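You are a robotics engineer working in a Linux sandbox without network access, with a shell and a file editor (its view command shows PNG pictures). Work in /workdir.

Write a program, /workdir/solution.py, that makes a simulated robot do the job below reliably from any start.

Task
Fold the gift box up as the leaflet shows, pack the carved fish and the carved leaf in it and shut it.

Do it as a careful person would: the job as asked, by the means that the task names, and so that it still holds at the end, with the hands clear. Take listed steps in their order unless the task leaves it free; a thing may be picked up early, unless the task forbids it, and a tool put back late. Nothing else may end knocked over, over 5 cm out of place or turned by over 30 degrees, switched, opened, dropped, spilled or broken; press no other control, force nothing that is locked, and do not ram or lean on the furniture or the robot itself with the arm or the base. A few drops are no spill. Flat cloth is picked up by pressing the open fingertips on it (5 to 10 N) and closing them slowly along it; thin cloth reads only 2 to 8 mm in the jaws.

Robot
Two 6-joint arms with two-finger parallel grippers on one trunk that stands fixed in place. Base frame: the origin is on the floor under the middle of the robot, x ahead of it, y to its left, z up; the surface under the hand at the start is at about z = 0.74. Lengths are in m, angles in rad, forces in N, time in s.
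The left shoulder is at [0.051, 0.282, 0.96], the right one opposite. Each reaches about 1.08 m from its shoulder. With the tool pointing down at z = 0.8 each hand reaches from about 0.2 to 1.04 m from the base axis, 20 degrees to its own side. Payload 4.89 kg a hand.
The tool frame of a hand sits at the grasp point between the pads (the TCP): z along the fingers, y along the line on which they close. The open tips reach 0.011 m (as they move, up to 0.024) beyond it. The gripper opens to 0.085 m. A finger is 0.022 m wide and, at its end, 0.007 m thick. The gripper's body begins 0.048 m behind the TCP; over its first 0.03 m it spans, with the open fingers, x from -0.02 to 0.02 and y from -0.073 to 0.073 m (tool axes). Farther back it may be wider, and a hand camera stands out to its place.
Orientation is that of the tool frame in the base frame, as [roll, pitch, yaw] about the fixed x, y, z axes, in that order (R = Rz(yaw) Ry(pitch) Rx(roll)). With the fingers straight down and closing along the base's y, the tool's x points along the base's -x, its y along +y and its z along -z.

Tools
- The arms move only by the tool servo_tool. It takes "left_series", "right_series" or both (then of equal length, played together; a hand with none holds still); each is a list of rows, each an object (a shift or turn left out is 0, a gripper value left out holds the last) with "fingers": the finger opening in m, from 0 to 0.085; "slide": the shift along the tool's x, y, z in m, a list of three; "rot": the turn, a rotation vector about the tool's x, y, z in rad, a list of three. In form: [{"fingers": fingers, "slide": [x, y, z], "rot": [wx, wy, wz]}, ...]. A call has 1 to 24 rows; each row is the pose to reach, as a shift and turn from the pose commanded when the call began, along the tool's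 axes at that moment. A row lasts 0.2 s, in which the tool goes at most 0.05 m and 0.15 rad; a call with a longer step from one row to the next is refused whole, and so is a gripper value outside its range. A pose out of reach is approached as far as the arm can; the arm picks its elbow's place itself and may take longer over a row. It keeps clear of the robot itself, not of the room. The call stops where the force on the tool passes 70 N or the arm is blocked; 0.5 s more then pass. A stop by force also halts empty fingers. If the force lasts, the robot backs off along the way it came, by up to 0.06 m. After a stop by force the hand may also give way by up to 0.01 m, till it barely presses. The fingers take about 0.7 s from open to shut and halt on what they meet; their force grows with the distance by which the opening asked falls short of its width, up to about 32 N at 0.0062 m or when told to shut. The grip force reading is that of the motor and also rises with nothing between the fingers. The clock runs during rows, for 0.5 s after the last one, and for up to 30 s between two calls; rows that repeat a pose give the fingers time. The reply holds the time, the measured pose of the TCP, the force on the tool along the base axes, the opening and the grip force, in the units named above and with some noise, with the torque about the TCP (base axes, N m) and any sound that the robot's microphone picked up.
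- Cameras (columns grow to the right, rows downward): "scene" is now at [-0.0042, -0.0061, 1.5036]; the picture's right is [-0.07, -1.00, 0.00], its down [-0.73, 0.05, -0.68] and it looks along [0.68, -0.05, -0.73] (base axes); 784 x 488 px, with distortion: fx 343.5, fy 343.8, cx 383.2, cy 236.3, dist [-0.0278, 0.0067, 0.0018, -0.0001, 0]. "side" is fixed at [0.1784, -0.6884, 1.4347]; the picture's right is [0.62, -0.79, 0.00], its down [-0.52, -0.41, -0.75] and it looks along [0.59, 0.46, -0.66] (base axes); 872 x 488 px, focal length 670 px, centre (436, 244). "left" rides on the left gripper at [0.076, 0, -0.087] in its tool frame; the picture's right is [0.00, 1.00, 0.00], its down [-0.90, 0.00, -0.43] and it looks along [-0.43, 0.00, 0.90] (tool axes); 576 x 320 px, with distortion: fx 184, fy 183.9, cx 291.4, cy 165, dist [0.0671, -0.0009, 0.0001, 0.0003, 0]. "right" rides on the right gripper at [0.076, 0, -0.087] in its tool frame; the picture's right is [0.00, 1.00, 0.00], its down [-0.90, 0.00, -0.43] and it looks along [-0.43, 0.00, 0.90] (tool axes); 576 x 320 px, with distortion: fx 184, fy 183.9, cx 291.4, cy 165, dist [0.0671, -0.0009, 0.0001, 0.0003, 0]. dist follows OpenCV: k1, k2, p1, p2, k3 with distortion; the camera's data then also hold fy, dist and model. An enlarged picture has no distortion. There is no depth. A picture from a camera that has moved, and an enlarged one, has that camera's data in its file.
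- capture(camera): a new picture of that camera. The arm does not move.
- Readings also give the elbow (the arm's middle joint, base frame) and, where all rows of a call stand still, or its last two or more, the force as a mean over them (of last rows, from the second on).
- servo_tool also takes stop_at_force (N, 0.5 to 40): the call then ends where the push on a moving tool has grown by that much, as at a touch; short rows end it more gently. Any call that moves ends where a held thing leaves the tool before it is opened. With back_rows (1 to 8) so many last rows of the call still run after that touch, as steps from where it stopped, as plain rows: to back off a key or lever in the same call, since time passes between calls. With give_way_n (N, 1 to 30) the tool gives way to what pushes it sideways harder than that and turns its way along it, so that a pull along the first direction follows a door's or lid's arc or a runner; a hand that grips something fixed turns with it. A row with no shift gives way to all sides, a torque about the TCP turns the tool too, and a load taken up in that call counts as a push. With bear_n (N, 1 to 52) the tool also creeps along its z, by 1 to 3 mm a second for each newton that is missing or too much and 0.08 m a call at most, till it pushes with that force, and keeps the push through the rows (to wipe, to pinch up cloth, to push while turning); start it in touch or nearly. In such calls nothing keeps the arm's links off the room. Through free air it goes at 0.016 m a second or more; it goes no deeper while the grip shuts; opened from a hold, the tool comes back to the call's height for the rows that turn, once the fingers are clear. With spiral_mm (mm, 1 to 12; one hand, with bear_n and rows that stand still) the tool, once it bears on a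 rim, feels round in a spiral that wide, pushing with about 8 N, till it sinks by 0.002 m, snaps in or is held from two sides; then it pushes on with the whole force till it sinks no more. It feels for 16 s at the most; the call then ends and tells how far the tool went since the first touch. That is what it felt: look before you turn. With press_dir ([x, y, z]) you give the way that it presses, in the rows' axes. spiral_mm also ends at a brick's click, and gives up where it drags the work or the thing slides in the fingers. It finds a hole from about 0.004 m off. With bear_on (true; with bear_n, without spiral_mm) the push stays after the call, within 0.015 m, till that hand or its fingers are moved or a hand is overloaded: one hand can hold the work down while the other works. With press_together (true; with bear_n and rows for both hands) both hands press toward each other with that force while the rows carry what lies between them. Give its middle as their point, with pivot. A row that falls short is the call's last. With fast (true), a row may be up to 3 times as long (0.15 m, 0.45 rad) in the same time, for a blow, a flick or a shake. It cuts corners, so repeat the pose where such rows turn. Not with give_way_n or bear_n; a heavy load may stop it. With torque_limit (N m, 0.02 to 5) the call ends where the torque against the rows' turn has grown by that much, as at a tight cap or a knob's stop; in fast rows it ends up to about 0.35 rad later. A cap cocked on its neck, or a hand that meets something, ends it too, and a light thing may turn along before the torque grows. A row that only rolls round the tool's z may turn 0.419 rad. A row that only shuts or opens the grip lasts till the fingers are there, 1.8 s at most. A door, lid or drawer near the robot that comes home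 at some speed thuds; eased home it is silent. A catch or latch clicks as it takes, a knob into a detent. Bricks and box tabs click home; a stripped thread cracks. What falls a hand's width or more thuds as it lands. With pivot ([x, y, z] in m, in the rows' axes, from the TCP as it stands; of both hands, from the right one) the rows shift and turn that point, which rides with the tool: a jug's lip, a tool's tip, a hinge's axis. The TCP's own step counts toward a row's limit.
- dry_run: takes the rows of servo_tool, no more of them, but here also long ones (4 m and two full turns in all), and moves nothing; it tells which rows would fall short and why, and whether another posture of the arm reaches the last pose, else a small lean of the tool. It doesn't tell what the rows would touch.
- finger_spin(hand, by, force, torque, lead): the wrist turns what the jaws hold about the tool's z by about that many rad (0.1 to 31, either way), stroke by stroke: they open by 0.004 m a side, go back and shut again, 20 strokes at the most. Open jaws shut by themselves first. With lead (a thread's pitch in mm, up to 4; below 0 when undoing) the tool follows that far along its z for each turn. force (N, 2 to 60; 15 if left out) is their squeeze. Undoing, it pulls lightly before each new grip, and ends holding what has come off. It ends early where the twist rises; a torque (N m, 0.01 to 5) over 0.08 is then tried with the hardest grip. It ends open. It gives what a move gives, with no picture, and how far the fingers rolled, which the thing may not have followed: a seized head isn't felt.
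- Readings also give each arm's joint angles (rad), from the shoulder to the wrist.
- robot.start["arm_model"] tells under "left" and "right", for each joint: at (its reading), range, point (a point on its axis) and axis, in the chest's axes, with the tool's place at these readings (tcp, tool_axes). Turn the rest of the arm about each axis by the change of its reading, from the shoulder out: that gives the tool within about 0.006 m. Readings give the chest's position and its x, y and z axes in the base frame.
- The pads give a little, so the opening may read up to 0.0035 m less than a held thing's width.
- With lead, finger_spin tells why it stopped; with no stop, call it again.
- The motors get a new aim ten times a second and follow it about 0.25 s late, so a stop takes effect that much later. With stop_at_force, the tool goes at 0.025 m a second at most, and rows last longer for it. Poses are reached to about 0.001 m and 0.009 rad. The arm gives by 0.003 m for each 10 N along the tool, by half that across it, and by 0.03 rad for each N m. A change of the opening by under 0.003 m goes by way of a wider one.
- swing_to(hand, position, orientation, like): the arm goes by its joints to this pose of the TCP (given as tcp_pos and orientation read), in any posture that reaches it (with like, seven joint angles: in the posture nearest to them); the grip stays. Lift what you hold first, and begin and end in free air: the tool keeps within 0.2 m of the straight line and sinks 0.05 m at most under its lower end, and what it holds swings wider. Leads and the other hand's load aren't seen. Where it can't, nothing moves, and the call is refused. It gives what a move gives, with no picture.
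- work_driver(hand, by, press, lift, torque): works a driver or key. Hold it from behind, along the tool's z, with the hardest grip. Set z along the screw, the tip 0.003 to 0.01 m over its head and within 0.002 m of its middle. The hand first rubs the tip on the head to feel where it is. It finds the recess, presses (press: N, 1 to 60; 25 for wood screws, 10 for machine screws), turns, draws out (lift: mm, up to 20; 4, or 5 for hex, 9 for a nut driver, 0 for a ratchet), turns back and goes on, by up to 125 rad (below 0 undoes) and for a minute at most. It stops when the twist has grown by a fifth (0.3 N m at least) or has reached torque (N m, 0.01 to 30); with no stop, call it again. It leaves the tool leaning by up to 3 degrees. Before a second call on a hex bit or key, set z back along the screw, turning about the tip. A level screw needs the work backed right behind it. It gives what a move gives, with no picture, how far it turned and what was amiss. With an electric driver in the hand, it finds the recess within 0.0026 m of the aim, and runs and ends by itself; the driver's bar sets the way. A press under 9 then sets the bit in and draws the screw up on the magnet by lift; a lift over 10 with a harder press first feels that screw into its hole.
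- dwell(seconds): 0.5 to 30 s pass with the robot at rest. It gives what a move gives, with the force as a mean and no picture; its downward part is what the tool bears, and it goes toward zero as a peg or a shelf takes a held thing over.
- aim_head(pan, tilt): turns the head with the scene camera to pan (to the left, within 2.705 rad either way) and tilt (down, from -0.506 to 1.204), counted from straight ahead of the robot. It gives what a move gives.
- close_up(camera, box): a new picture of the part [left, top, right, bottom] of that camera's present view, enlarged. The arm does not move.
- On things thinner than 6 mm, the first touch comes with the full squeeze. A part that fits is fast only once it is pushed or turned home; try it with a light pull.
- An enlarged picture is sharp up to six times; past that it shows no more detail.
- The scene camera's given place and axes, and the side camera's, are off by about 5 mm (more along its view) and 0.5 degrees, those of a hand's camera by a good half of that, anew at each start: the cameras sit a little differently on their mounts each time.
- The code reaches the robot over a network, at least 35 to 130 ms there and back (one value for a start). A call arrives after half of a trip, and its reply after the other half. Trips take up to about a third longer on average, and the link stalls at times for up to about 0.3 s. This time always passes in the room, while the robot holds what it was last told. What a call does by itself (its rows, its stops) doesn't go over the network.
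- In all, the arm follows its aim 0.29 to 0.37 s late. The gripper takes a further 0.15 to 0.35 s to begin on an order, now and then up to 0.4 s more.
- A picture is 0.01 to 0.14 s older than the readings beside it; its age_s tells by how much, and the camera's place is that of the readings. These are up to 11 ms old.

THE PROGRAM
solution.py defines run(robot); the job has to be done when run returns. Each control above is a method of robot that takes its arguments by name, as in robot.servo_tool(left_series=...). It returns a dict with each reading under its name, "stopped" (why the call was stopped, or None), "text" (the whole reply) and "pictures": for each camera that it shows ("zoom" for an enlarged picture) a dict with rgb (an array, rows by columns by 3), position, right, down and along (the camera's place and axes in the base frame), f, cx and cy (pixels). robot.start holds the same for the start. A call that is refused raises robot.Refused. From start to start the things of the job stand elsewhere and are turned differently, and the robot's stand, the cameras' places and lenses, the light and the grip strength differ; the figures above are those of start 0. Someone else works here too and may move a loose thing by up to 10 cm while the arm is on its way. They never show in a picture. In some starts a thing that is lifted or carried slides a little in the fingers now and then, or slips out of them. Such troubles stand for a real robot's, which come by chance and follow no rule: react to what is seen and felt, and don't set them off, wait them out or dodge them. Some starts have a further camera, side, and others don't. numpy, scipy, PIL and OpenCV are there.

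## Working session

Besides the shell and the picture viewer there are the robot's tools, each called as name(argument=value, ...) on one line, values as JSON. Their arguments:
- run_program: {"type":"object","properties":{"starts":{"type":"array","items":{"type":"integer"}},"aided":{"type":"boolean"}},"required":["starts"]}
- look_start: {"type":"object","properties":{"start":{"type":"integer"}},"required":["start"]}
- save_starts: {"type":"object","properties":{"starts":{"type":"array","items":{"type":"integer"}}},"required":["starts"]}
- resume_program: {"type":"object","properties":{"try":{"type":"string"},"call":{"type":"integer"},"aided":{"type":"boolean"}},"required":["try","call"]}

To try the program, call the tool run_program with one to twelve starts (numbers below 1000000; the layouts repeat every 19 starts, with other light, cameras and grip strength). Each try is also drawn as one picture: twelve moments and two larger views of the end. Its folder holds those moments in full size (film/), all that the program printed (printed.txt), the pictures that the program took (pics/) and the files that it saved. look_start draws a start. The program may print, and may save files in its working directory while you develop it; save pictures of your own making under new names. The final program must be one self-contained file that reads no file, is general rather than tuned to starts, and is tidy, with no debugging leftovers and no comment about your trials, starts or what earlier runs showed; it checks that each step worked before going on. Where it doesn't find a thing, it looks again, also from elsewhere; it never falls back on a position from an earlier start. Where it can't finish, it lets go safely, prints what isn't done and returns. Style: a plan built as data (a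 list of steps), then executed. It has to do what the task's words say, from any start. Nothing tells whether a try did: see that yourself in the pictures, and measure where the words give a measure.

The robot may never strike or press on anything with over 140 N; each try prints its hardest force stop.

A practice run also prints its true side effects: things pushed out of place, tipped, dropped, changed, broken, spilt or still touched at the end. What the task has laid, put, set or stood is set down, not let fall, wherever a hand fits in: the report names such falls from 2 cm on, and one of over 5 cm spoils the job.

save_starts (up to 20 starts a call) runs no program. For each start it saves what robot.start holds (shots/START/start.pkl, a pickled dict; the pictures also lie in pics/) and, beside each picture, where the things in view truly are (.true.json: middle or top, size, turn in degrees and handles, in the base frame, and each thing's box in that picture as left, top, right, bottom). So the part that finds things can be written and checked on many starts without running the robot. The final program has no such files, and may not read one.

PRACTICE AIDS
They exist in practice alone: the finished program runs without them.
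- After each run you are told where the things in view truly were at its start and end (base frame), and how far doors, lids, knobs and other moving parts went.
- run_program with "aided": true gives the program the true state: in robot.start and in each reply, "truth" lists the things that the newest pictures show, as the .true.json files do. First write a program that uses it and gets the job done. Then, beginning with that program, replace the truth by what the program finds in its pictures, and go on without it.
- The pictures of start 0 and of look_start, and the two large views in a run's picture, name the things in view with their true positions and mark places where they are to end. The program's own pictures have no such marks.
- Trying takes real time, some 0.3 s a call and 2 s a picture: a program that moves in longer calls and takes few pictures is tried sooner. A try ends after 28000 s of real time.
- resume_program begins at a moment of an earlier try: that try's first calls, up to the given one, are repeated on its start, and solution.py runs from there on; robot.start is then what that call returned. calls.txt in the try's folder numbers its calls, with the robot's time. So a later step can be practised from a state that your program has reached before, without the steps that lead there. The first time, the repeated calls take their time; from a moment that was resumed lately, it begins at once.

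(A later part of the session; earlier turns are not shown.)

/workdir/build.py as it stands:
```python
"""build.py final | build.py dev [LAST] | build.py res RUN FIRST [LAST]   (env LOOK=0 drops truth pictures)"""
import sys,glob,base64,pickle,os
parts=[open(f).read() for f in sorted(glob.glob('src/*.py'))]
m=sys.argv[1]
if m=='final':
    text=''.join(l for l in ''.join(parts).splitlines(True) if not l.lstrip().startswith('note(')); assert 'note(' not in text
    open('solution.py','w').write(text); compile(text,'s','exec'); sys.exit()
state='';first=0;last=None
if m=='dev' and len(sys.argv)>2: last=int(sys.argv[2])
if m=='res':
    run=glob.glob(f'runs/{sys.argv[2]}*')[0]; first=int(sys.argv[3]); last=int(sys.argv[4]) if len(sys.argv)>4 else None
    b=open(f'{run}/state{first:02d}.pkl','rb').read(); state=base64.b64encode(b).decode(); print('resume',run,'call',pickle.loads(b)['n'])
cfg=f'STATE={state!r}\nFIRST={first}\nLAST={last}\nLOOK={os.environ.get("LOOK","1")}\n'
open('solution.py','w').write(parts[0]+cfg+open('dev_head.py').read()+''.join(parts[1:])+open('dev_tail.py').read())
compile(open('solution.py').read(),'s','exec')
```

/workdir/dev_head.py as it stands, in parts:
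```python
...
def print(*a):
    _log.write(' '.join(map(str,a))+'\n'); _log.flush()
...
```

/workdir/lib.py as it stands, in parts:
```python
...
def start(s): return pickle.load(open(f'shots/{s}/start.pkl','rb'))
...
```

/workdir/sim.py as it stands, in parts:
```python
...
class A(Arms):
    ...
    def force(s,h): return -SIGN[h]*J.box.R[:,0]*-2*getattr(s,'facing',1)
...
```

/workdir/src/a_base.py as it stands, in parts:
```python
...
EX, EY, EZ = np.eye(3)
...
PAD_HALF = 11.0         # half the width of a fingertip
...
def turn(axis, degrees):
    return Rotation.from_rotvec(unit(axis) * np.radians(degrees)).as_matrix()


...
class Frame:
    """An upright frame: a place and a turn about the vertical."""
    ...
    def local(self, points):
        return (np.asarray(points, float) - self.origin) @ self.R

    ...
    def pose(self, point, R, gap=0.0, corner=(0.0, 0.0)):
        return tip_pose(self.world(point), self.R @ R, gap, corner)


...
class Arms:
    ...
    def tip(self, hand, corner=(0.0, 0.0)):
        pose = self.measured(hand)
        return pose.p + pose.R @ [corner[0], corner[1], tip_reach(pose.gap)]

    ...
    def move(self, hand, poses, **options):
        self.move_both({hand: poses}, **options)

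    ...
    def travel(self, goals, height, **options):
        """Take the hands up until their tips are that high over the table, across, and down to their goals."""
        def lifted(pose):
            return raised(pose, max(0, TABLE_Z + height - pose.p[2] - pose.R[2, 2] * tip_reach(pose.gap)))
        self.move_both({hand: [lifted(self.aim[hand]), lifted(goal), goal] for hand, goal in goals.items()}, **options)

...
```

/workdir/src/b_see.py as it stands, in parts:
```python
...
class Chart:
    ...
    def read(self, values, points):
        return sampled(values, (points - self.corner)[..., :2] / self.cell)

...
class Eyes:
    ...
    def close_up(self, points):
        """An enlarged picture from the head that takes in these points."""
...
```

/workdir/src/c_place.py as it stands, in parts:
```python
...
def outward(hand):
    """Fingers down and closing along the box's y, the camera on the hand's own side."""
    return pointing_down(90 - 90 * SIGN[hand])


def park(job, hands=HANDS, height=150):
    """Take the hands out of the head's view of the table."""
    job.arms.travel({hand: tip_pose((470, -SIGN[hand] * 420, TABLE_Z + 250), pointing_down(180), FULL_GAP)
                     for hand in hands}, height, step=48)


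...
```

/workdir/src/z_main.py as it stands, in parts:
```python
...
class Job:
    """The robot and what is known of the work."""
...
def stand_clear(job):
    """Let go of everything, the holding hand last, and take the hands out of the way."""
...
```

View /workdir/pics/a.png

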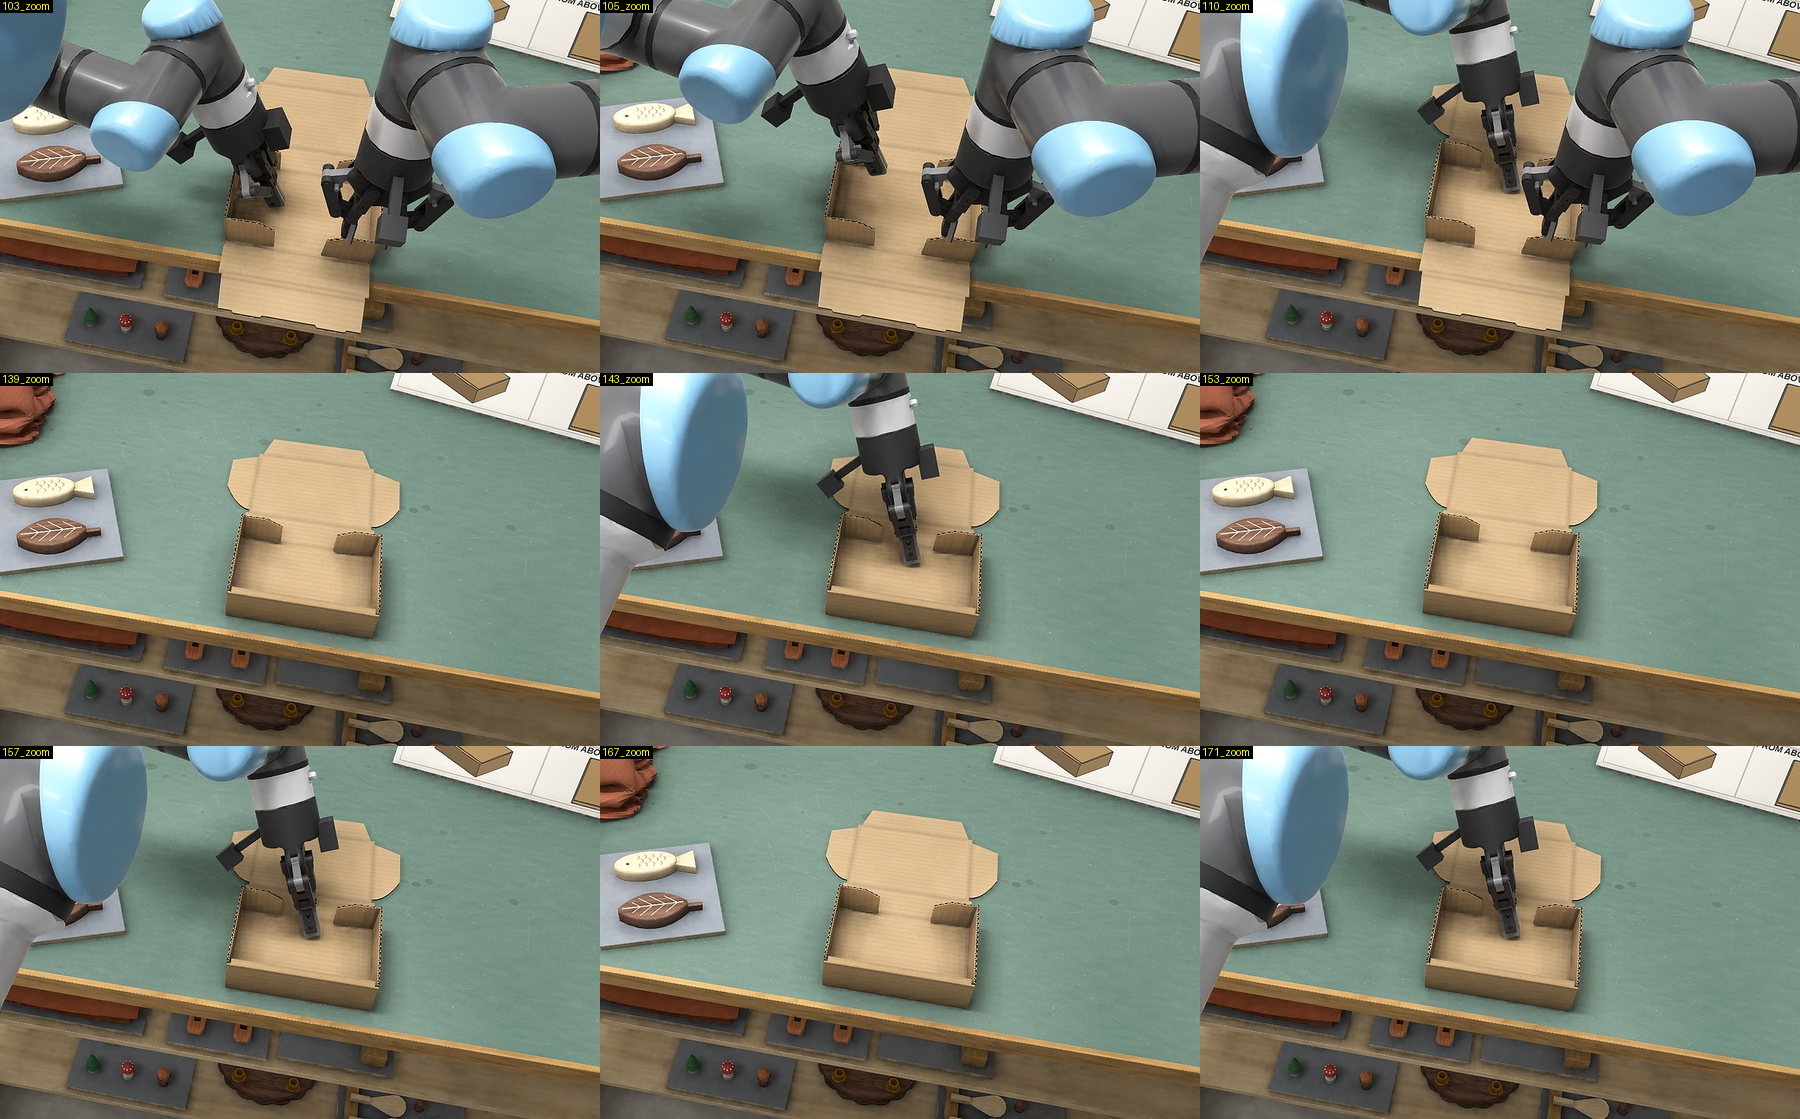

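```bash
cd /workdir && for r in 037_start13 037_start19 037_start27 037_start28 037_start44; do echo "## $r"; awk '/ 86:/,/== 8 /' runs/$r/log.txt | sed -E "s/array//g; s/ +/ /g; s/\[ /[/g" | cut -c1-220; done; python3 build.py dev 9
```

```text
## 037_start13
[86 177s] 86: r tip[14.6 -44.1 73.1] F[1. -2.9 1. ] g85.1 box[0.4 1.1 1. ] -0.1/0 LS85 RS84 LFE88 RFE88 LBE92 RBE92 FW81 WT58 IW3
[86 177s] == 7 raise the front wall (293): box[0.4 1.1 1. ] -0.1/0 LS85 RS84 LFE88 RFE88 LBE92 RBE92 FW81 WT58 IW3
 >> 88 ['stopped in row 18 (right hand): the held thing left the tool; the commanded pose is now the measured one']
[89 186s] down: r tip[15. -55.3 10.9] F[0.9 2.5 3.4] g27.0 box[0.4 1.1 1. ] -0.1/0 LS91 RS90 LFE90 RFE90 LBE92 RBE92 FW89 WT98 IW57
[91 188s] lean 14: r tip[15.6 -60. 11.8] F[1.9 3.1 2.7] g15.3 box[0.4 1.1 3. ] -0.1/2 WT71 IW101
[92 190s] lean -5: r tip[15.9 -63. 11.5] F[0.4 -2.5 5.3] g11.0 box[0.4 1.1 1. ] -0.1/0 WT71 IW110
[93 191s] lean 14: r tip[15.9 -61.1 11.2] F[0.9 9.3 0.4] g14.7 box[0.5 0.1 4. ] -0.1/2 WT70 IW108
 >> 94 ['heard: click, click']
[94 193s] lean -5: r tip[16.1 -63.1 10.9] F[-1.5 -4.3 6. ] g10.5 box[1.5 0.2 2. ] -0.1/1 WT82 IW99
[98 200s] seated: r tip[30.8 -63. 47.4] F[0.2 -0.6 18.9] g0.0 box[0.5 0.1 1. ] -0.1/0 
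[100 203s] == 8 roll the front wall over and lock its tabs (332): box[1.6 -0.8 2. ] -0.1/0 
## 037_start19
[96 206s] 86: r tip[16.1 -44.3 74.6] F[0.8 -3.2 0.8] g85.1 box[-0.7 -0.1 1. ] 0.0/0 LS85 RS86 LFE88 RFE89 LBE92 RBE92 FW83 WT60 IW1
[96 206s] == 7 raise the front wall (331): box[-0.7 -0.1 1. ] 0.0/0 LS85 RS86 LFE88 RFE89 LBE92 RBE92 FW83 WT60 IW1
 >> 98 ['stopped in row 20 (right hand): the held thing left the tool; the commanded pose is now the measured one']
[99 215s] down: r tip[14.7 -55.3 9.8] F[0.2 -0.8 1.6] g26.6 box[-0.7 -0.1 1. ] 0.0/0 LS90 RS90 LFE90 RFE90 LBE92 RBE92 FW89 WT98 IW56
[101 218s] lean 14: r tip[15. -60.8 10.8] F[1.8 4.1 -1.2] g15.6 box[0.3 -0.1 3. ] 0.0/1 WT74 IW98
[102 221s] lean -5: r tip[13.9 -63.2 10.9] F[0.6 -4.9 4.7] g11.3 box[-0.7 0.9 1. ] 0.0/0 WT73 IW108
[103 223s] lean 14: r tip[14.3 -61.9 10.2] F[-1.1 9.7 0.5] g14.0 box[0.3 -0.1 5. ] -1.0/3 WT72 IW106
 >> 104 ['heard: click, click']
[104 226s] lean -5: r tip[13.8 -62.9 11.6] F[1.7 -3.3 8. ] g10.0 box[-0.7 0.9 3. ] 0.0/1 WT81 IW99 BW1
[108 232s] seated: r tip[29.3 -60.8 47.2] F[0.5 -2.3 17.2] g0.0 box[-0.7 0.9 1. ] 0.0/0 
[110 235s] == 8 roll the front wall over and lock its tabs (376): box[-0.7 0.9 1. ] 0.0/0 
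## 037_start27
[86 186s] 86: r tip[15.3 -44.9 74. ] F[-1.5 -3.1 0.5] g85.2 box[0.2 0.6 1. ] 0.1/0 LS86 RS85 LFE89 RFE88 LBE91 RBE92 FW82 WT60 IW1
[86 186s] == 7 raise the front wall (310): box[0.2 0.6 1. ] 0.1/0 LS86 RS85 LFE89 RFE88 LBE91 RBE92 FW82 WT60 IW1
 >> 88 ['stopped in row 18 (right hand): the held thing left the tool; the commanded pose is now the measured one']
[89 194s] down: r tip[14.9 -55.3 11.9] F[-0.6 2.2 3.6] g26.6 box[0.2 0.6 1. ] 0.1/0 LS90 RS90 LFE90 RFE90 LBE91 RBE92 FW90 WT98 IW55
[91 196s] lean 14: r tip[14.8 -59.5 12.6] F[-3.5 10.6 0.2] g13.3 box[1.2 2.6 6. ] 0.1/4 WT67 IW107
[92 198s] lean -5: r tip[14.8 -61.8 12.6] F[0.4 -3.5 8.4] g9.9 box[0.2 1.6 2. ] 0.1/1 WT74 IW106
 >> 94 ['heard: click, click']
[96 206s] seated: r tip[29.6 -62.6 47.6] F[0.2 -1.5 15.4] g0.0 box[0.2 1.6 1. ] 0.1/0 WT81 IW98
[98 208s] == 8 roll the front wall over and lock its tabs (344): box[0.2 1.6 1. ] 0.1/0 WT81 IW98
## 037_start28
[85 184s] 86: r tip[14.2 -44.3 74.1] F[0.4 -3.3 0.6] g85.4 box[-1. -1.2 1. ] -0.1/0 LS85 RS84 LFE89 RFE89 LBE92 RBE92 FW84 WT60 IW1
[85 184s] == 7 raise the front wall (307): box[-1. -1.2 1. ] -0.1/0 LS85 RS84 LFE89 RFE89 LBE92 RBE92 FW84 WT60 IW1
 >> 87 ['stopped in row 17 (right hand): the held thing left the tool; the commanded pose is now the measured one']
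[88 192s] down: r tip[15.1 -54.4 12.8] F[-0.7 -0.1 5.2] g27.5 box[-1. -0.2 1. ] -0.1/0 LS90 RS90 LFE90 RFE90 LBE92 RBE92 FW89 WT98 IW52
[90 196s] lean 14: r tip[15.3 -58.5 14. ] F[0.3 5. 3.5] g20.8 box[-1. -0.2 1. ] -0.1/0 LS90 RS90 LFE90 RFE90 LBE92 RBE92 FW89 WT95 IW64
[91 197s] lean -5: r tip[14.8 -58.5 14.6] F[0.5 -2.6 11. ] g22.0 box[-1. -0.2 1. ] -0.1/0 LS89 RS89 LFE91 RFE91 LBE92 RBE92 FW91 WT88 IW71
[92 200s] lean 14: r tip[14.9 -59.7 13.7] F[-0.7 0.4 4.3] g17.2 box[-1. -0.2 1. ] -0.1/0 WT80
[93 201s] lean -5: r tip[15.1 -60.3 12.6] F[-1.8 0.8 6.1] g18.8 box[-1. -0.2 1. ] -0.1/0 WT76
[94 203s] lean 14: r tip[15. -61.5 11.9] F[-0.5 5.9 -0.6] g15.4 box[-1. -1.2 3. ] -0.1/1 WT72 IW98
[95 205s] lean -5: r tip[14.5 -61.6 12.4] F[1. -1.2 6.3] g15.4 box[-1. -0.2 2. ] -0.1/1 WT70 IW101
[96 207s] lean 14: r tip[14.7 -61.6 10.8] F[-1.1 5.6 0.4] g15.4 box[-1. -1.2 3. ] -0.1/1 WT69 IW102
[97 209s] lean -5: r tip[14.5 -62. 12.1] F[0.4 -3.2 6.1] g15.2 box[-1. -0.2 2. ] -0.1/1 WT70 IW103
 >> 100 ['heard: click, click']
[101 216s] seated: r tip[30.6 -61.9 47.7] F[2.9 -1.4 17.7] g0.1 box[-1. 0.8 1. ] -0.1/0 WT84
[103 219s] == 8 roll the front wall over and lock its tabs (362): box[-1. -0.2 2. ] -0.1/0 
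## 037_start44
[87 184s] 86: r tip[15.1 -44.3 72.6] F[-0.4 -3.5 1.3] g85.2 box[0.1 0.3 1. ] -0.4/0 LS86 RS85 LFE88 RFE88 LBE92 RBE94 FW82 WT60 IW1
[87 184s] == 7 raise the front wall (315): box[0.1 0.3 1. ] -0.4/0 LS86 RS85 LFE88 RFE88 LBE92 RBE94 FW82 WT60 IW1
 >> 89 ['stopped in row 18 (right hand): the held thing left the tool; the commanded pose is now the measured one']
[90 192s] down: r tip[15.3 -55.1 11.2] F[0.8 1.8 3.5] g25.5 box[0.1 0.3 1. ] 0.6/0 LS90 RS90 LFE90 RFE90 LBE92 RBE94 FW89 WT98 IW56
[92 195s] lean 14: r tip[15.4 -60.4 11.9] F[-1.3 11. -0.9] g13.5 box[0.1 1.3 6. ] -0.4/4 WT66 IW108
[93 197s] lean -5: r tip[14.8 -62.6 12.9] F[0.9 -3.3 7.1] g10.0 box[0.1 1.3 3. ] -0.4/1 WT75 IW106
 >> 95 ['heard: click, click']
[97 204s] seated: r tip[30.2 -62.1 47.7] F[0.1 -0.7 15.1] g0.0 box[0.1 1.3 1. ] -0.4/0 WT82 IW97
[99 207s] == 8 roll the front wall over and lock its tabs (349): box[0.1 0.3 2. ] -0.4/0 WT83
```

run_program(starts=[1019], aided=true)

```text
start 1019: the program ran to its end; ended at 225 s after 111 calls; force stops 0; side effects: none; picture: runs/039_start1019/film.png
truly, at the start (base frame, m): gift box middle [0.692, -0.074, 0.741], turned 140.0 degrees; carved fish middle [0.708, 0.321, 0.758], turned 111.0 degrees; gift box inside top [0.691, -0.075, 0.743], turned 140.0 degrees; carved leaf middle [0.63, 0.289, 0.758], turned 111.0 degrees; gift box back wall middle [0.635, -0.142, 0.741], turned to -0.0 degrees (shut 90.0, open 0.0); gift box lid middle [0.58, -0.206, 0.741], turned to -0.0 degrees (shut 90.0, open 0.0); gift box right back ear middle [0.552, -0.071, 0.741], turned to 0.0 degrees (shut 90.0, open 0.0); gift box right lid wing middle [0.503, -0.144, 0.741], turned to 0.0 degrees (shut 90.0, open 0.0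); gift box lid flap middle [0.529, -0.267, 0.741], turned to 0.0 degrees (shut 90.0, open 0.0); gift box left lid wing middle [0.654, -0.272, 0.741], turned to 0.0 degrees (shut 90.0, open 0.0); gift box left back ear middle [0.718, -0.212, 0.741], turned to 0.0 degrees (shut 90.0, open 0.0); gift box right side middle [0.609, -0.003, 0.741], turned to 0.0 degrees (shut 90.0, open 0.0); gift box left side middle [0.776, -0.144, 0.741], turned to -0.0 degrees (shut 90.0, open 0.0); duster middle [0.686, 0.499, 0.758], its own corners [[0.747, 0.562, 0.741], [0.788, 0.443, 0.753], [0.56, 0.438, 0.741], [0.644, 0.606, 0.741]], 34% lying open; gift box front wall middle [0.75, -0.005, 0.741], turned to -0.0 degrees (shut 90.0, open 0.0); gift box right front ear middle [0.668, 0.067, 0.741], turned to -0.0 degrees (shut 90.0, open 0.0)
truly, at the end (base frame, m): gift box middle [0.624, -0.03, 0.741], turned -90.0 degrees; carved fish middle [0.708, 0.321, 0.758], turned 111.0 degrees; gift box inside top [0.626, -0.03, 0.743], turned -90.0 degrees; carved leaf middle [0.63, 0.289, 0.758], turned 111.0 degrees; gift box left back ear middle [0.686, 0.031, 0.764], turned to 93.7 degrees (shut 90.0, open 0.0); gift box right back ear middle [0.686, -0.092, 0.764], turned to 91.9 degrees (shut 90.0, open 0.0); gift box wall top middle [0.56, -0.03, 0.787], turned to 88.0 degrees (shut 90.0, open 0.0); gift box back wall middle [0.713, -0.03, 0.742], turned to 0.1 degrees (shut 90.0, open 0.0); gift box left side middle [0.624, 0.057, 0.764], turned to 89.1 degrees (shut 90.0, open 0.0); gift box inner wall middle [0.564, -0.03, 0.765], turned to 91.0 degrees (shut 90.0, open 0.0); gift box right side middle [0.624, -0.117, 0.764], turned to 89.1 degrees (shut 90.0, open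 0.0); gift box front wall middle [0.557, -0.03, 0.764], turned to 89.3 degrees (shut 90.0, open 0.0); gift box right front ear middle [0.56, -0.088, 0.764], turned to 89.6 degrees (shut 90.0, open 0.0); gift box left front ear middle [0.561, 0.028, 0.764], turned to 89.6 degrees (shut 90.0, open 0.0); gift box lid middle [0.797, -0.031, 0.742], turned to -0.1 degrees (shut 90.0, open 0.0); gift box left lid wing middle [0.8, 0.068, 0.742], turned to 0.0 degrees (shut 90.0, open 0.0)
truly, parts that move: gift box back wall turns from 90 (shut) to 0 (open) degrees: -0 at the start, -0.1 to 0.3 on the way, 0.1 at the end; gift box lid turns from 90 (shut) to 0 (open) degrees: -0 at the start, -0.2 to 0.1 on the way, -0.1 at the end; gift box right back ear turns from 90 (shut) to 0 (open) degrees: 0 at the start, -78.8 to 172 on the way, 91.9 at the end; gift box right lid wing turns from 90 (shut) to 0 (open) degrees: 0 at the start, 0 to 0.1 on the way, 0.1 at the end; gift box lid flap turns from 90 (shut) to 0 (open) degrees: 0 at the start, 0 to 0 on the way, -0 at the end; gift box left lid wing turns from 90 (shut) to 0 (open) degrees: 0 at the start, 0 to 0 on the way, 0 at the end; gift box left back ear turns from 90 (shut) to 0 (open) degrees: 0 at the start, -78.8 to 172 on the way, 93.7 at the end; gift box right side turns from 90 (shut) to 0 (open) degrees: 0 at the start, 0 to 161.2 on the way, 89.1 at the end
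```

```bash
cd /workdir && for r in 039_start1019 037_start29 037_start33 037_start34 037_start35 037_start36; do echo "## $r"; awk '/ down: r tip.1/,/== 8 /' runs/$r/log.txt | awk '/== 7/{f=1} f' | sed -E "s/array//g; s/ +/ /g; s/\[ /[/g; s/LS.*FW/FW/" | cut -c1-200; done; grep -h heard runs/03[4-9]*/log.txt | sed -E 's/ +>> [0-9]+//' | sort | uniq -c; sed -n 118,140p runs/038_start1019/calls.txt
```

```text
## 039_start1019
## 037_start29
## 037_start33
## 037_start34
## 037_start35
## 037_start36
     21  ['heard: click, click']
      2 FAILED roll the front wall over and lock its tabs StepFailed('the tabs did not click into their slots') require(arms.heard.count("click") >= 2, "the tabs did not click into their slots")
118 247.7 s servo_tool
119 251.4 s servo_tool
120 253.3 s servo_tool
121 256.8 s servo_tool
122 256.9 s close_up
123 261.7 s servo_tool
124 263.8 s servo_tool
125 265.1 s servo_tool
126 265.2 s close_up
127 269.2 s servo_tool
128 270.7 s servo_tool
129 274.2 s servo_tool
130 275.9 s servo_tool
131 279.6 s servo_tool
132 281.5 s servo_tool
133 285.0 s servo_tool
134 285.1 s close_up
135 289.4 s servo_tool
136 291.5 s servo_tool
137 292.8 s servo_tool
138 292.9 s close_up
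139 297.0 s servo_tool
140 298.6 s servo_tool
```

```bash
cd /workdir && for r in 039_start1019 037_start29 037_start33 037_start34 037_start35 037_start36; do echo "## $r"; awk '/== 7/{f=1;next} f{print} /== 8 /{exit}' runs/$r/log.txt | sed -E "s/array//g; s/ +/ /g; s/\[ /[/g; s/LS.*FW/FW/" | cut -c1-200; done; grep -l "did not click" runs/*/log.txt
```

```text
## 039_start1019
[98 205s] down: r tip[14.4 -56.5 12.9] F[1.2 -3.3 10.1] g23.8 box[0.3 -0.2 1. ] 0.3/0 FW91 WT99 IW56
[100 209s] lean 14: r tip[14.5 -60.6 13.6] F[-1.3 -2. 9.4] g15.7 box[0.3 -0.2 1. ] 0.3/0 WT75
[101 210s] lean -5: r tip[14.7 -61.6 12.6] F[-1.9 -3.9 7.9] g14.9 box[0.3 -0.2 1. ] 0.3/0 WT70 IW102
[102 212s] lean 14: r tip[14.8 -60.8 11.9] F[-3.5 11.8 2.7] g15.4 box[0.3 -0.2 1. ] 0.3/0 WT71 IW107
 >> 103 ['heard: click, click']
[103 215s] lean -5: r tip[14.7 -64.4 9.9] F[2. -11.4 5.5] g10.6 box[0.3 -0.2 1. ] 0.3/0 WT83 IW98
[107 222s] seated: r tip[30.7 -59.9 47.3] F[-1.3 -1.5 16.9] g0.0 box[0.3 -0.2 1. ] 0.3/0 
[109 225s] == 8 roll the front wall over and lock its tabs (373): box[0.3 -0.2 1. ] 0.3/0 
## 037_start29
 >> 87 ['stopped in row 19 (right hand): the held thing left the tool; the commanded pose is now the measured one']
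[88 183s] down: r tip[14.4 -55.8 11.4] F[-2.3 0.6 3.4] g27.6 box[-0.9 -0.3 1. ] -0.1/0 FW88 WT98 IW55
[90 187s] lean 14: r tip[15.4 -59.2 12.7] F[-0.4 0. 3.4] g21.3 box[0.1 -1.3 1. ] -0.1/0 FW89 WT94 IW65
[91 188s] lean -5: r tip[15. -59. 12.5] F[0.4 -1.1 9.7] g22.9 box[-0.9 -1.3 1. ] -0.1/0 FW91 WT88 IW72
[92 191s] lean 14: r tip[15.1 -60.8 12.6] F[1. -2.4 4.4] g16.5 box[0.1 -1.3 1. ] -0.1/0 WT78
[93 192s] lean -5: r tip[15.1 -61.2 11.3] F[0.3 0.1 7.1] g18.2 box[-0.9 -1.3 1. ] -0.1/0 WT74
[94 194s] lean 14: r tip[15.4 -62.3 11.5] F[-0.8 6.4 0.9] g16.3 box[0.1 -2.3 2. ] -0.1/1 WT69 IW101
[95 195s] lean -5: r tip[15.2 -62.8 11.1] F[-0.3 -3.1 5. ] g15.5 box[0.1 -1.3 2. ] -0.1/0 WT70 IW102
[96 197s] lean 14: r tip[15.4 -62.5 10.5] F[-0.8 6. 0.9] g15.9 box[0.1 -2.3 2. ] -0.1/1 WT72 IW107
 >> 97 ['heard: click, click']
[97 200s] lean -5: r tip[14.8 -64.4 9.8] F[0.6 -5.6 4.3] g10.6 box[0.1 -0.3 2. ] -0.1/1 WT82 IW99
[101 206s] seated: r tip[29.7 -62.2 47.4] F[0.3 -1.9 17.3] g0.1 box[0.1 -1.3 1. ] -0.1/0 
[103 208s] == 8 roll the front wall over and lock its tabs (339): box[0.1 -1.3 2. ] -0.1/0 
## 037_start33
 >> 88 ['stopped in row 15 (right hand): the held thing left the tool; the commanded pose is now the measured one']
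 >> 89 ['stopped in row 6 (right hand): the held thing left the tool; the commanded pose is now the measured one']
[90 189s] down: r tip[14.4 -55. 12.3] F[1. 0.9 3.9] g26.0 box[-0.1 0.2 1. ] -0.2/0 FW90 WT98 IW54
[92 193s] lean 14: r tip[14.8 -59.6 12.3] F[-1.7 6.4 3.4] g14.4 box[0.9 2.2 5. ] -0.2/3 WT72 IW102
[93 195s] lean -5: r tip[14.4 -61.1 12.2] F[0.1 -3. 8.4] g10.6 box[-0.1 2.2 2. ] -0.2/0 WT76 IW105
 >> 95 ['heard: click, click']
[97 203s] seated: r tip[31.2 -62.1 47.7] F[2.3 0.2 16.4] g0.0 box[0.9 2.2 1. ] -0.2/0 WT83 IW96
[99 206s] == 8 roll the front wall over and lock its tabs (368): box[0.9 0.2 2. ] -0.2/0 WT83
## 037_start34
 >> 88 ['stopped in row 13 (right hand): the held thing left the tool; the commanded pose is now the measured one']
 >> 89 ['stopped in row 6 (right hand): the held thing left the tool; the commanded pose is now the measured one']
 >> 90 ['stopped in row 5 (right hand): the held thing left the tool; the commanded pose is now the measured one']
[91 189s] down: r tip[14.9 -56.9 8.7] F[-0.1 -2.2 4.3] g26.8 box[-0.5 -2.2 1. ] -0.5/0 FW90 WT98 IW56
[93 192s] lean 14: r tip[15.5 -61.3 11.2] F[0.5 0.8 4.1] g21.5 box[0.5 -3.2 2. ] -0.5/0 FW89 WT93 IW67
[94 194s] lean -5: r tip[15.1 -58.6 11.6] F[1. -1.2 8.1] g22.7 box[0.5 -1.2 1. ] -0.5/0 FW91 WT86 IW74
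[95 195s] lean 14: r tip[14.9 -59.9 10.8] F[-0.3 0.6 3. ] g16.3 box[-0.5 -0.2 2. ] -0.5/1 WT76
[96 197s] lean -5: r tip[14.8 -60.4 11.2] F[1. 1.3 6.6] g17.1 box[-0.5 -0.2 2. ] -0.5/0 WT72 IW97
[97 199s] lean 14: r tip[14.6 -61.6 10.2] F[-0.8 6.5 1.7] g15.1 box[0.5 -0.2 4. ] -0.5/2 WT69 IW102
[98 200s] lean -5: r tip[14.6 -62.6 11. ] F[2. -3.5 6.5] g14.1 box[-0.5 -0.2 2. ] -0.5/1 WT69 IW106
[99 203s] lean 14: r tip[14.8 -62.7 9. ] F[-0.8 7.9 -0.3] g14.7 box[0.5 -2.2 5. ] -0.5/3 WT71 IW108
 >> 100 ['heard: click, click']
[100 205s] lean -5: r tip[14.7 -62.7 9.8] F[0.4 -2.2 4.6] g10.4 box[-0.5 0.8 3. ] -0.5/1 WT81 IW99 BW1
[104 212s] seated: r tip[29.9 -62.2 47.6] F[0.3 -0.4 15.6] g0.0 box[0.5 -0.2 1. ] -0.5/0 
[106 215s] == 8 roll the front wall over and lock its tabs (350): box[0.5 -0.2 2. ] -0.5/0 
## 037_start35
 >> 89 ['stopped in row 18 (right hand): the held thing left the tool; the commanded pose is now the measured one']
[90 195s] down: r tip[14.8 -55.3 9.5] F[-0.3 2.4 0.7] g27.9 box[0.7 -0.4 1. ] 0.4/0 FW88 WT98 IW56
[92 198s] lean 14: r tip[14.9 -60. 11.2] F[-0. -0.1 -0.1] g19.0 box[0.7 -1.4 1. ] 0.4/0 FW88 WT84 IW80
[93 200s] lean -5: r tip[15. -59.8 12.7] F[0.8 -2.5 7.2] g20.0 box[0.7 -1.4 2. ] 0.4/0 WT78
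[94 202s] lean 14: r tip[14.5 -61. 11.4] F[0. 1.3 3.5] g15.5 box[0.7 -0.4 2. ] 0.4/1 WT74 IW96
[95 204s] lean -5: r tip[14.2 -60.9 12.1] F[0.7 -1.7 6.6] g15.9 box[0.7 -0.4 2. ] 0.4/1 WT71 IW100
[96 206s] lean 14: r tip[14.8 -62. 10.6] F[-1.2 4.7 1.2] g15.5 box[0.7 -1.4 3. ] -0.6/2 WT69 IW103
[97 208s] lean -5: r tip[14.3 -63.2 10.4] F[-0.1 -3.8 4.7] g11.9 box[0.7 -0.4 2. ] -0.6/1 WT69 IW110
[98 210s] lean 14: r tip[15. -62.3 8.9] F[-1.3 6.6 -2.2] g15.1 box[0.7 -1.4 4. ] -0.6/2 WT70 IW108
 >> 99 ['heard: click, click']
[99 213s] lean -5: r tip[14.9 -63.3 10.8] F[0.1 -3.1 5.2] g10.2 box[0.7 0.6 3. ] 0.4/1 WT81 IW100 BW1
[103 221s] seated: r tip[30.7 -62.4 47.7] F[2.4 -0.9 18.3] g0.0 box[0.7 -0.4 1. ] -0.6/0 
[105 223s] == 8 roll the front wall over and lock its tabs (379): box[0.7 -0.4 2. ] -0.6/0 
## 037_start36
[99 202s] down: r tip[14. -55.2 10.3] F[-1.3 1.5 4.4] g25.9 box[0.7 -0.3 1. ] 0.4/0 FW90 WT98 IW56
[101 205s] lean 14: r tip[14. -60.1 10.8] F[-1.9 5.1 0.4] g16.1 box[0.7 -0.3 1. ] 0.4/0 WT75
[102 207s] lean -5: r tip[14. -63.5 11.5] F[-0.4 -5.7 11.9] g11.9 box[0.7 -0.3 1. ] 0.4/0 WT68 IW110
[103 209s] lean 14: r tip[14.2 -60.4 10.6] F[-2.5 11.6 1.9] g15.9 box[0.7 -0.3 1. ] 0.4/0 WT71 IW99
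[104 211s] lean -5: r tip[14.2 -64.3 10.5] F[-3. -5.6 6.7] g11.0 box[0.7 -0.3 1. ] 0.4/0 WT71 IW109
[105 213s] lean 14: r tip[14.3 -60.8 10.1] F[1. 13.9 0.6] g16.6 box[0.7 -0.3 1. ] 0.4/0 WT70 IW100
[106 215s] lean -5: r tip[14.6 -64.6 9.3] F[-1.9 -9.4 5.2] g11.3 box[0.7 -0.3 1. ] 0.4/0 WT70 IW110
[107 218s] lean 14: r tip[14.4 -60.3 9.4] F[-3.1 12.2 -0.2] g16.2 box[0.7 -0.3 1. ] 0.4/0 WT65 IW106
 >> 108 ['heard: click, click']
[108 219s] lean -5: r tip[14.4 -63.9 8.6] F[1.3 -9.4 2.8] g9.9 box[0.7 -0.3 2. ] 0.4/0 WT81 IW100
[112 226s] seated: r tip[28.8 -60.1 47.3] F[1.3 -1.2 19. ] g0.0 box[0.7 -0.3 1. ] 0.4/0 
[114 228s] == 8 roll the front wall over and lock its tabs (385): box[0.7 -0.3 1. ] 0.4/0 
runs/034_start1/log.txt
runs/034_start6/log.txt
```

```bash
cd /workdir && sed -n 90,121p runs/038_start1019/calls.txt | tr '\n' ';'; cat > solution.py <<'E'
def run(robot):
    print(robot.start['text'][-300:])
    r=robot.capture(camera='scene')
    for t in r['truth']:
        if 'now' in t: print(t['name'],t['now'])
    print([l for l in r['text'].split('\n') if 'heard' in l])
E
```

```text
90 186.9 s servo_tool;91 188.4 s servo_tool;92 190.3 s servo_tool;93 191.8 s servo_tool;94 195.3 s servo_tool;95 197.8 s servo_tool;96 203.2 s servo_tool;97 204.7 s servo_tool;98 206.7 s servo_tool;99 209.2 s servo_tool;100 210.3 s servo_tool;101 212.7 s servo_tool;102 214.6 s servo_tool;103 216.3 s servo_tool;104 217.7 s servo_tool;105 219.0 s servo_tool;106 220.7 s servo_tool;107 224.0 s servo_tool;108 225.7 s servo_tool;109 229.1 s servo_tool;110 229.1 s close_up;111 233.5 s servo_tool;112 235.6 s servo_tool;113 236.9 s servo_tool;114 237.0 s close_up;115 241.0 s servo_tool;116 242.5 s servo_tool;117 246.0 s servo_tool;118 247.7 s servo_tool;119 251.4 s servo_tool;120 253.3 s servo_tool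;121 256.8 s servo_tool;
```

resume_program(try="038_start1019", call=121, aided=true)

```text
start 1019: the program ran to its end; ended at 257 s after 1 calls; force stops 0; side effects: none; picture: runs/040_start1019/film.png
truly, at the start (base frame, m): gift box middle [0.692, -0.074, 0.741], turned 140.0 degrees; carved fish middle [0.708, 0.321, 0.758], turned 111.0 degrees; gift box inside top [0.691, -0.075, 0.743], turned 140.0 degrees; carved leaf middle [0.63, 0.289, 0.758], turned 111.0 degrees; gift box back wall middle [0.635, -0.142, 0.741], turned to -0.0 degrees (shut 90.0, open 0.0); gift box lid middle [0.58, -0.206, 0.741], turned to -0.0 degrees (shut 90.0, open 0.0); gift box right back ear middle [0.552, -0.071, 0.741], turned to 0.0 degrees (shut 90.0, open 0.0); gift box right lid wing middle [0.503, -0.144, 0.741], turned to 0.0 degrees (shut 90.0, open 0.0); gift box lid flap middle [0.529, -0.267, 0.741], turned to 0.0 degrees (shut 90.0, open 0.0); gift box left lid wing middle [0.654, -0.272, 0.741], turned to 0.0 degrees (shut 90.0, open 0.0); gift box left back ear middle [0.718, -0.212, 0.741], turned to 0.0 degrees (shut 90.0, open 0.0); gift box right side middle [0.609, -0.003, 0.741], turned to 0.0 degrees (shut 90.0, open 0.0); gift box left side middle [0.776, -0.144, 0.741], turned to -0.0 degrees (shut 90.0, open 0.0); duster middle [0.686, 0.499, 0.758], its own corners [[0.747, 0.562, 0.741], [0.788, 0.443, 0.753], [0.56, 0.438, 0.741], [0.644, 0.606, 0.741]], 34% lying open; gift box front wall middle [0.75, -0.005, 0.741], turned to -0.0 degrees (shut 90.0, open 0.0); gift box right front ear middle [0.668, 0.067, 0.741], turned to -0.0 degrees (shut 90.0, open 0.0)
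truly, at the end (base frame, m): gift box middle [0.628, -0.027, 0.742], turned -90.0 degrees; carved fish middle [0.708, 0.321, 0.758], turned 111.0 degrees; gift box inside top [0.629, -0.027, 0.743], turned -90.0 degrees; carved leaf middle [0.63, 0.289, 0.758], turned 111.0 degrees; duster middle [0.686, 0.499, 0.758], its own corners [[0.747, 0.562, 0.741], [0.788, 0.443, 0.753], [0.56, 0.438, 0.741], [0.644, 0.606, 0.741]], 34% lying open; order board middle [0.668, 0.305, 0.744], turned 111.0 degrees; gift box right side middle [0.628, -0.114, 0.764], turned to 88.3 degrees (shut 90.0, open 0.0); gift box right front ear middle [0.565, -0.086, 0.765], turned to 89.6 degrees (shut 90.0, open 0.0)
truly, parts that move: gift box back wall turns from 90 (shut) to 0 (open) degrees: -0 at the start, -0.3 to 0.3 on the way, 0 at the end; gift box lid turns from 90 (shut) to 0 (open) degrees: -0 at the start, -0.1 to 0.2 on the way, -0 at the end; gift box right back ear turns from 90 (shut) to 0 (open) degrees: 0 at the start, -78.9 to 172 on the way, 92.3 at the end; gift box right lid wing turns from 90 (shut) to 0 (open) degrees: 0 at the start, 0 to 0.1 on the way, 0.1 at the end; gift box lid flap turns from 90 (shut) to 0 (open) degrees: 0 at the start, 0 to 0 on the way, -0 at the end; gift box left lid wing turns from 90 (shut) to 0 (open) degrees: 0 at the start, 0 to 0.1 on the way, 0 at the end; gift box left back ear turns from 90 (shut) to 0 (open) degrees: 0 at the start, -78.9 to 172 on the way, 91.4 at the end; gift box right side turns from 90 (shut) to 0 (open) degrees: 0 at the start, 0 to 161.3 on the way, 88.3 at the end
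es: [-0.333, -0.185, 0.0, 2.107, 1.92, 1.571, -0.333]
right_elbow: [-0.0129, -0.3887, 1.3794]
left joints allow a turn about the tool's z of: [2.618, -3.316]
chest position: [0.0002, 0.0001, 0.9601]
chest axes: [[1.0, 0.0001, 0.0], [-0.0001, 1.0, 0.0], [0.0, 0.0, 1.0]]
head pan, tilt: [0.211, 0.866]
gift box right side 88.3
gift box right front ear 89.6
[]
```

```bash
cd /workdir && python3 - <<'E'
import glob
parts=[open(f).read() for f in sorted(glob.glob('src/*.py'))]
open('solution.py','w').write('note=lambda *a,**k:0\n'+''.join(parts)+'''
def run(robot):
    job=Job(robot); job.holder='left'
    stand_clear(job)
    r=robot.capture(camera='scene')
    for t in r['truth']:
        if 'now' in t: print(t['name'],t['now'])
    print([l for l in job.arms.heard.split('\\n') if 'heard' in l])
''')
E
```

```text
(no output)
```

resume_program(try="038_start1019", call=121, aided=true)

```text
start 1019: the program ran to its end; ended at 263 s after 5 calls; force stops 0; side effects: none; picture: runs/041_start1019/film.png
truly, at the start (base frame, m): gift box middle [0.692, -0.074, 0.741], turned 140.0 degrees; carved fish middle [0.708, 0.321, 0.758], turned 111.0 degrees; gift box inside top [0.691, -0.075, 0.743], turned 140.0 degrees; carved leaf middle [0.63, 0.289, 0.758], turned 111.0 degrees; gift box back wall middle [0.635, -0.142, 0.741], turned to -0.0 degrees (shut 90.0, open 0.0); gift box lid middle [0.58, -0.206, 0.741], turned to -0.0 degrees (shut 90.0, open 0.0); gift box right back ear middle [0.552, -0.071, 0.741], turned to 0.0 degrees (shut 90.0, open 0.0); gift box right lid wing middle [0.503, -0.144, 0.741], turned to 0.0 degrees (shut 90.0, open 0.0); gift box lid flap middle [0.529, -0.267, 0.741], turned to 0.0 degrees (shut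 90.0, open 0.0); gift box left lid wing middle [0.654, -0.272, 0.741], turned to 0.0 degrees (shut 90.0, open 0.0); gift box left back ear middle [0.718, -0.212, 0.741], turned to 0.0 degrees (shut 90.0, open 0.0); gift box right side middle [0.609, -0.003, 0.741], turned to 0.0 degrees (shut 90.0, open 0.0); gift box left side middle [0.776, -0.144, 0.741], turned to -0.0 degrees (shut 90.0, open 0.0); duster middle [0.686, 0.499, 0.758], its own corners [[0.747, 0.562, 0.741], [0.788, 0.443, 0.753], [0.56, 0.438, 0.741], [0.644, 0.606, 0.741]], 34% lying open; gift box front wall middle [0.75, -0.005, 0.741], turned to -0.0 degrees (shut 90.0, open 0.0); gift box right front ear middle [0.668, 0.067, 0.741], turned to -0.0 degrees (shut 90.0, open 0.0)
truly, at the end (base frame, m): gift box middle [0.628, -0.027, 0.742], turned -90.0 degrees; carved fish middle [0.708, 0.321, 0.758], turned 111.0 degrees; gift box inside top [0.629, -0.027, 0.743], turned -90.0 degrees; carved leaf middle [0.63, 0.289, 0.758], turned 111.0 degrees; duster middle [0.686, 0.499, 0.758], its own corners [[0.747, 0.562, 0.741], [0.788, 0.443, 0.753], [0.56, 0.438, 0.741], [0.644, 0.606, 0.741]], 34% lying open; order board middle [0.668, 0.305, 0.744], turned 111.0 degrees; gift box right side middle [0.628, -0.114, 0.764], turned to 88.3 degrees (shut 90.0, open 0.0)
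truly, parts that move: gift box back wall turns from 90 (shut) to 0 (open) degrees: -0 at the start, -0 to -0 on the way, -0 at the end; gift box lid turns from 90 (shut) to 0 (open) degrees: -0 at the start, -0 to -0 on the way, -0 at the end; gift box right back ear turns from 90 (shut) to 0 (open) degrees: 0 at the start, 0 to 0 on the way, 0 at the end; gift box right lid wing turns from 90 (shut) to 0 (open) degrees: 0 at the start, 0 to 0 on the way, 0 at the end; gift box lid flap turns from 90 (shut) to 0 (open) degrees: 0 at the start, 0 to 0 on the way, 0 at the end; gift box left lid wing turns from 90 (shut) to 0 (open) degrees: 0 at the start, 0 to 0 on the way, 0 at the end; gift box left back ear turns from 90 (shut) to 0 (open) degrees: 0 at the start, 0 to 0 on the way, 0 at the end; gift box right side turns from 90 (shut) to 0 (open) degrees: 0 at the start, 0 to 88.3 on the way, 88.3 at the end
gift box right side 88.3
[]
```

```bash
cd /workdir && ls runs/041_start1019 runs/041_start1019/pics | tail -12; cat runs/041_start1019/calls.txt | tail -6
```

```text
runs/041_start1019:
calls.txt
film
film.png
pics
printed.txt
solution.py

runs/041_start1019/pics:
158_scene.json
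158_scene.png
121 256.8 s servo_tool
122 258.5 s servo_tool
123 260.0 s servo_tool
124 261.8 s servo_tool
125 263.2 s servo_tool
126 263.3 s capture
```

View /workdir/runs/041_start1019/film.png

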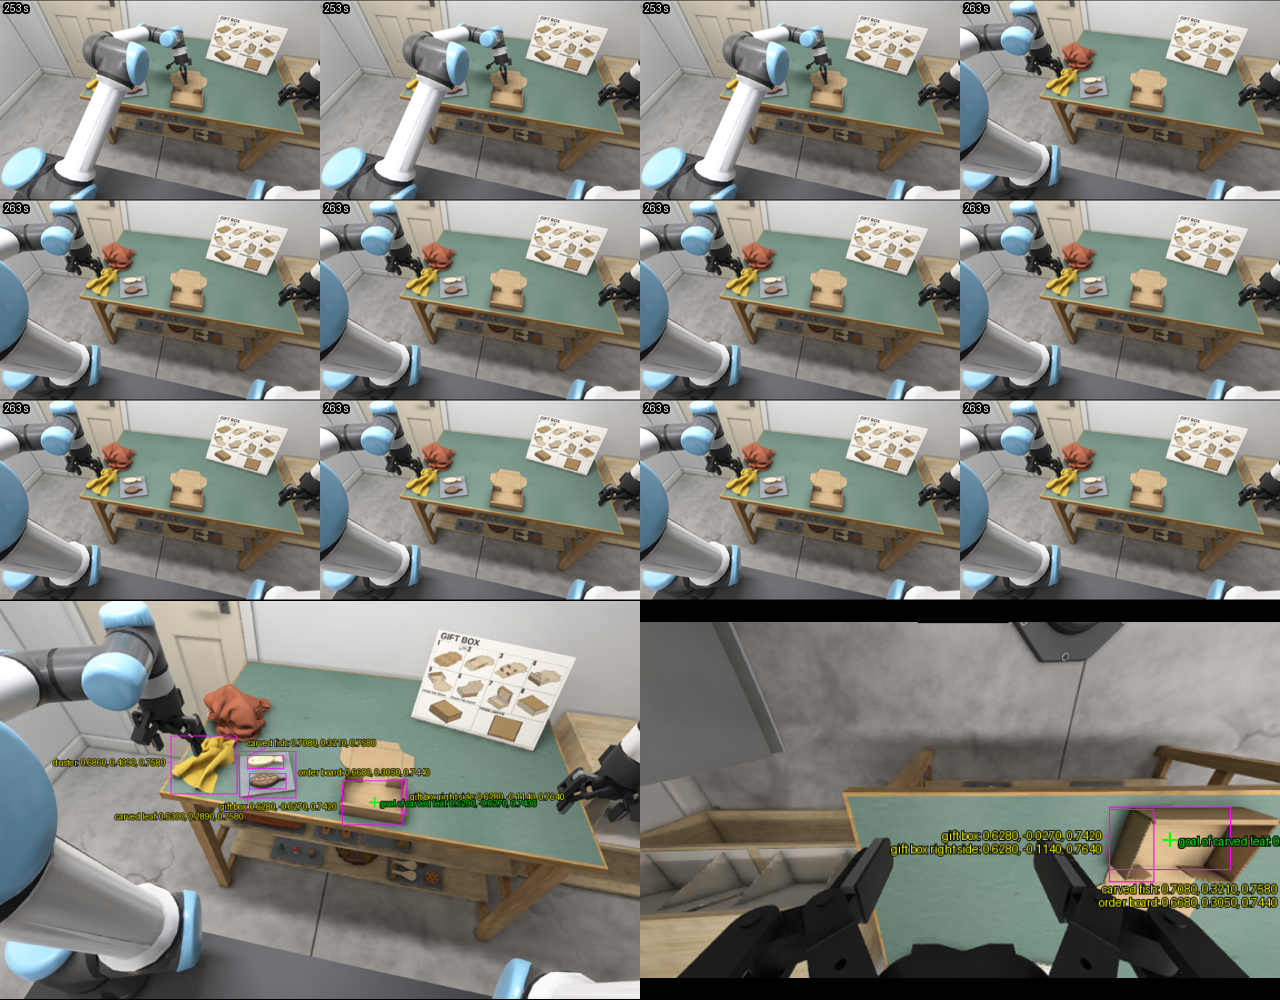

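```bash
cd /workdir && python3 - <<'E'
import glob
parts=[open(f).read() for f in sorted(glob.glob('src/*.py'))]
open('solution.py','w').write('note=lambda *a,**k:0\n'+''.join(parts)+'''
def run(robot):
    job=Job(robot); job.holder='left'
    stand_clear(job)
    def show():
        r=robot.close_up(camera='scene',box=[380,150,560,300])
        print([(t['name'][9:],t['now']) for t in r['truth'] if 'now' in t and ('wall' in t['name'] or 'side' in t['name'])],[l for l in job.arms.heard.split('\\n') if 'heard' in l])
    show()
    job.box=Frame((628,-27,740),-90); hand='right'; s=1; arms=job.arms
    for x in (30,-45):
        def on_top(z): return job.box.pose((x, -63, z), turn(EY, 15 * s) @ outward(hand), 0, (PAD_HALF, 0))
        arms.travel({hand: on_top(55)}, 85, settle=1)
        arms.move(hand, [on_top(36)], step=5, settle=2)
        print(job.box.local(arms.tip(hand,(PAD_HALF,0))),arms.force(hand))
        park(job); show()
''')
E
```

```text
(no output)
```

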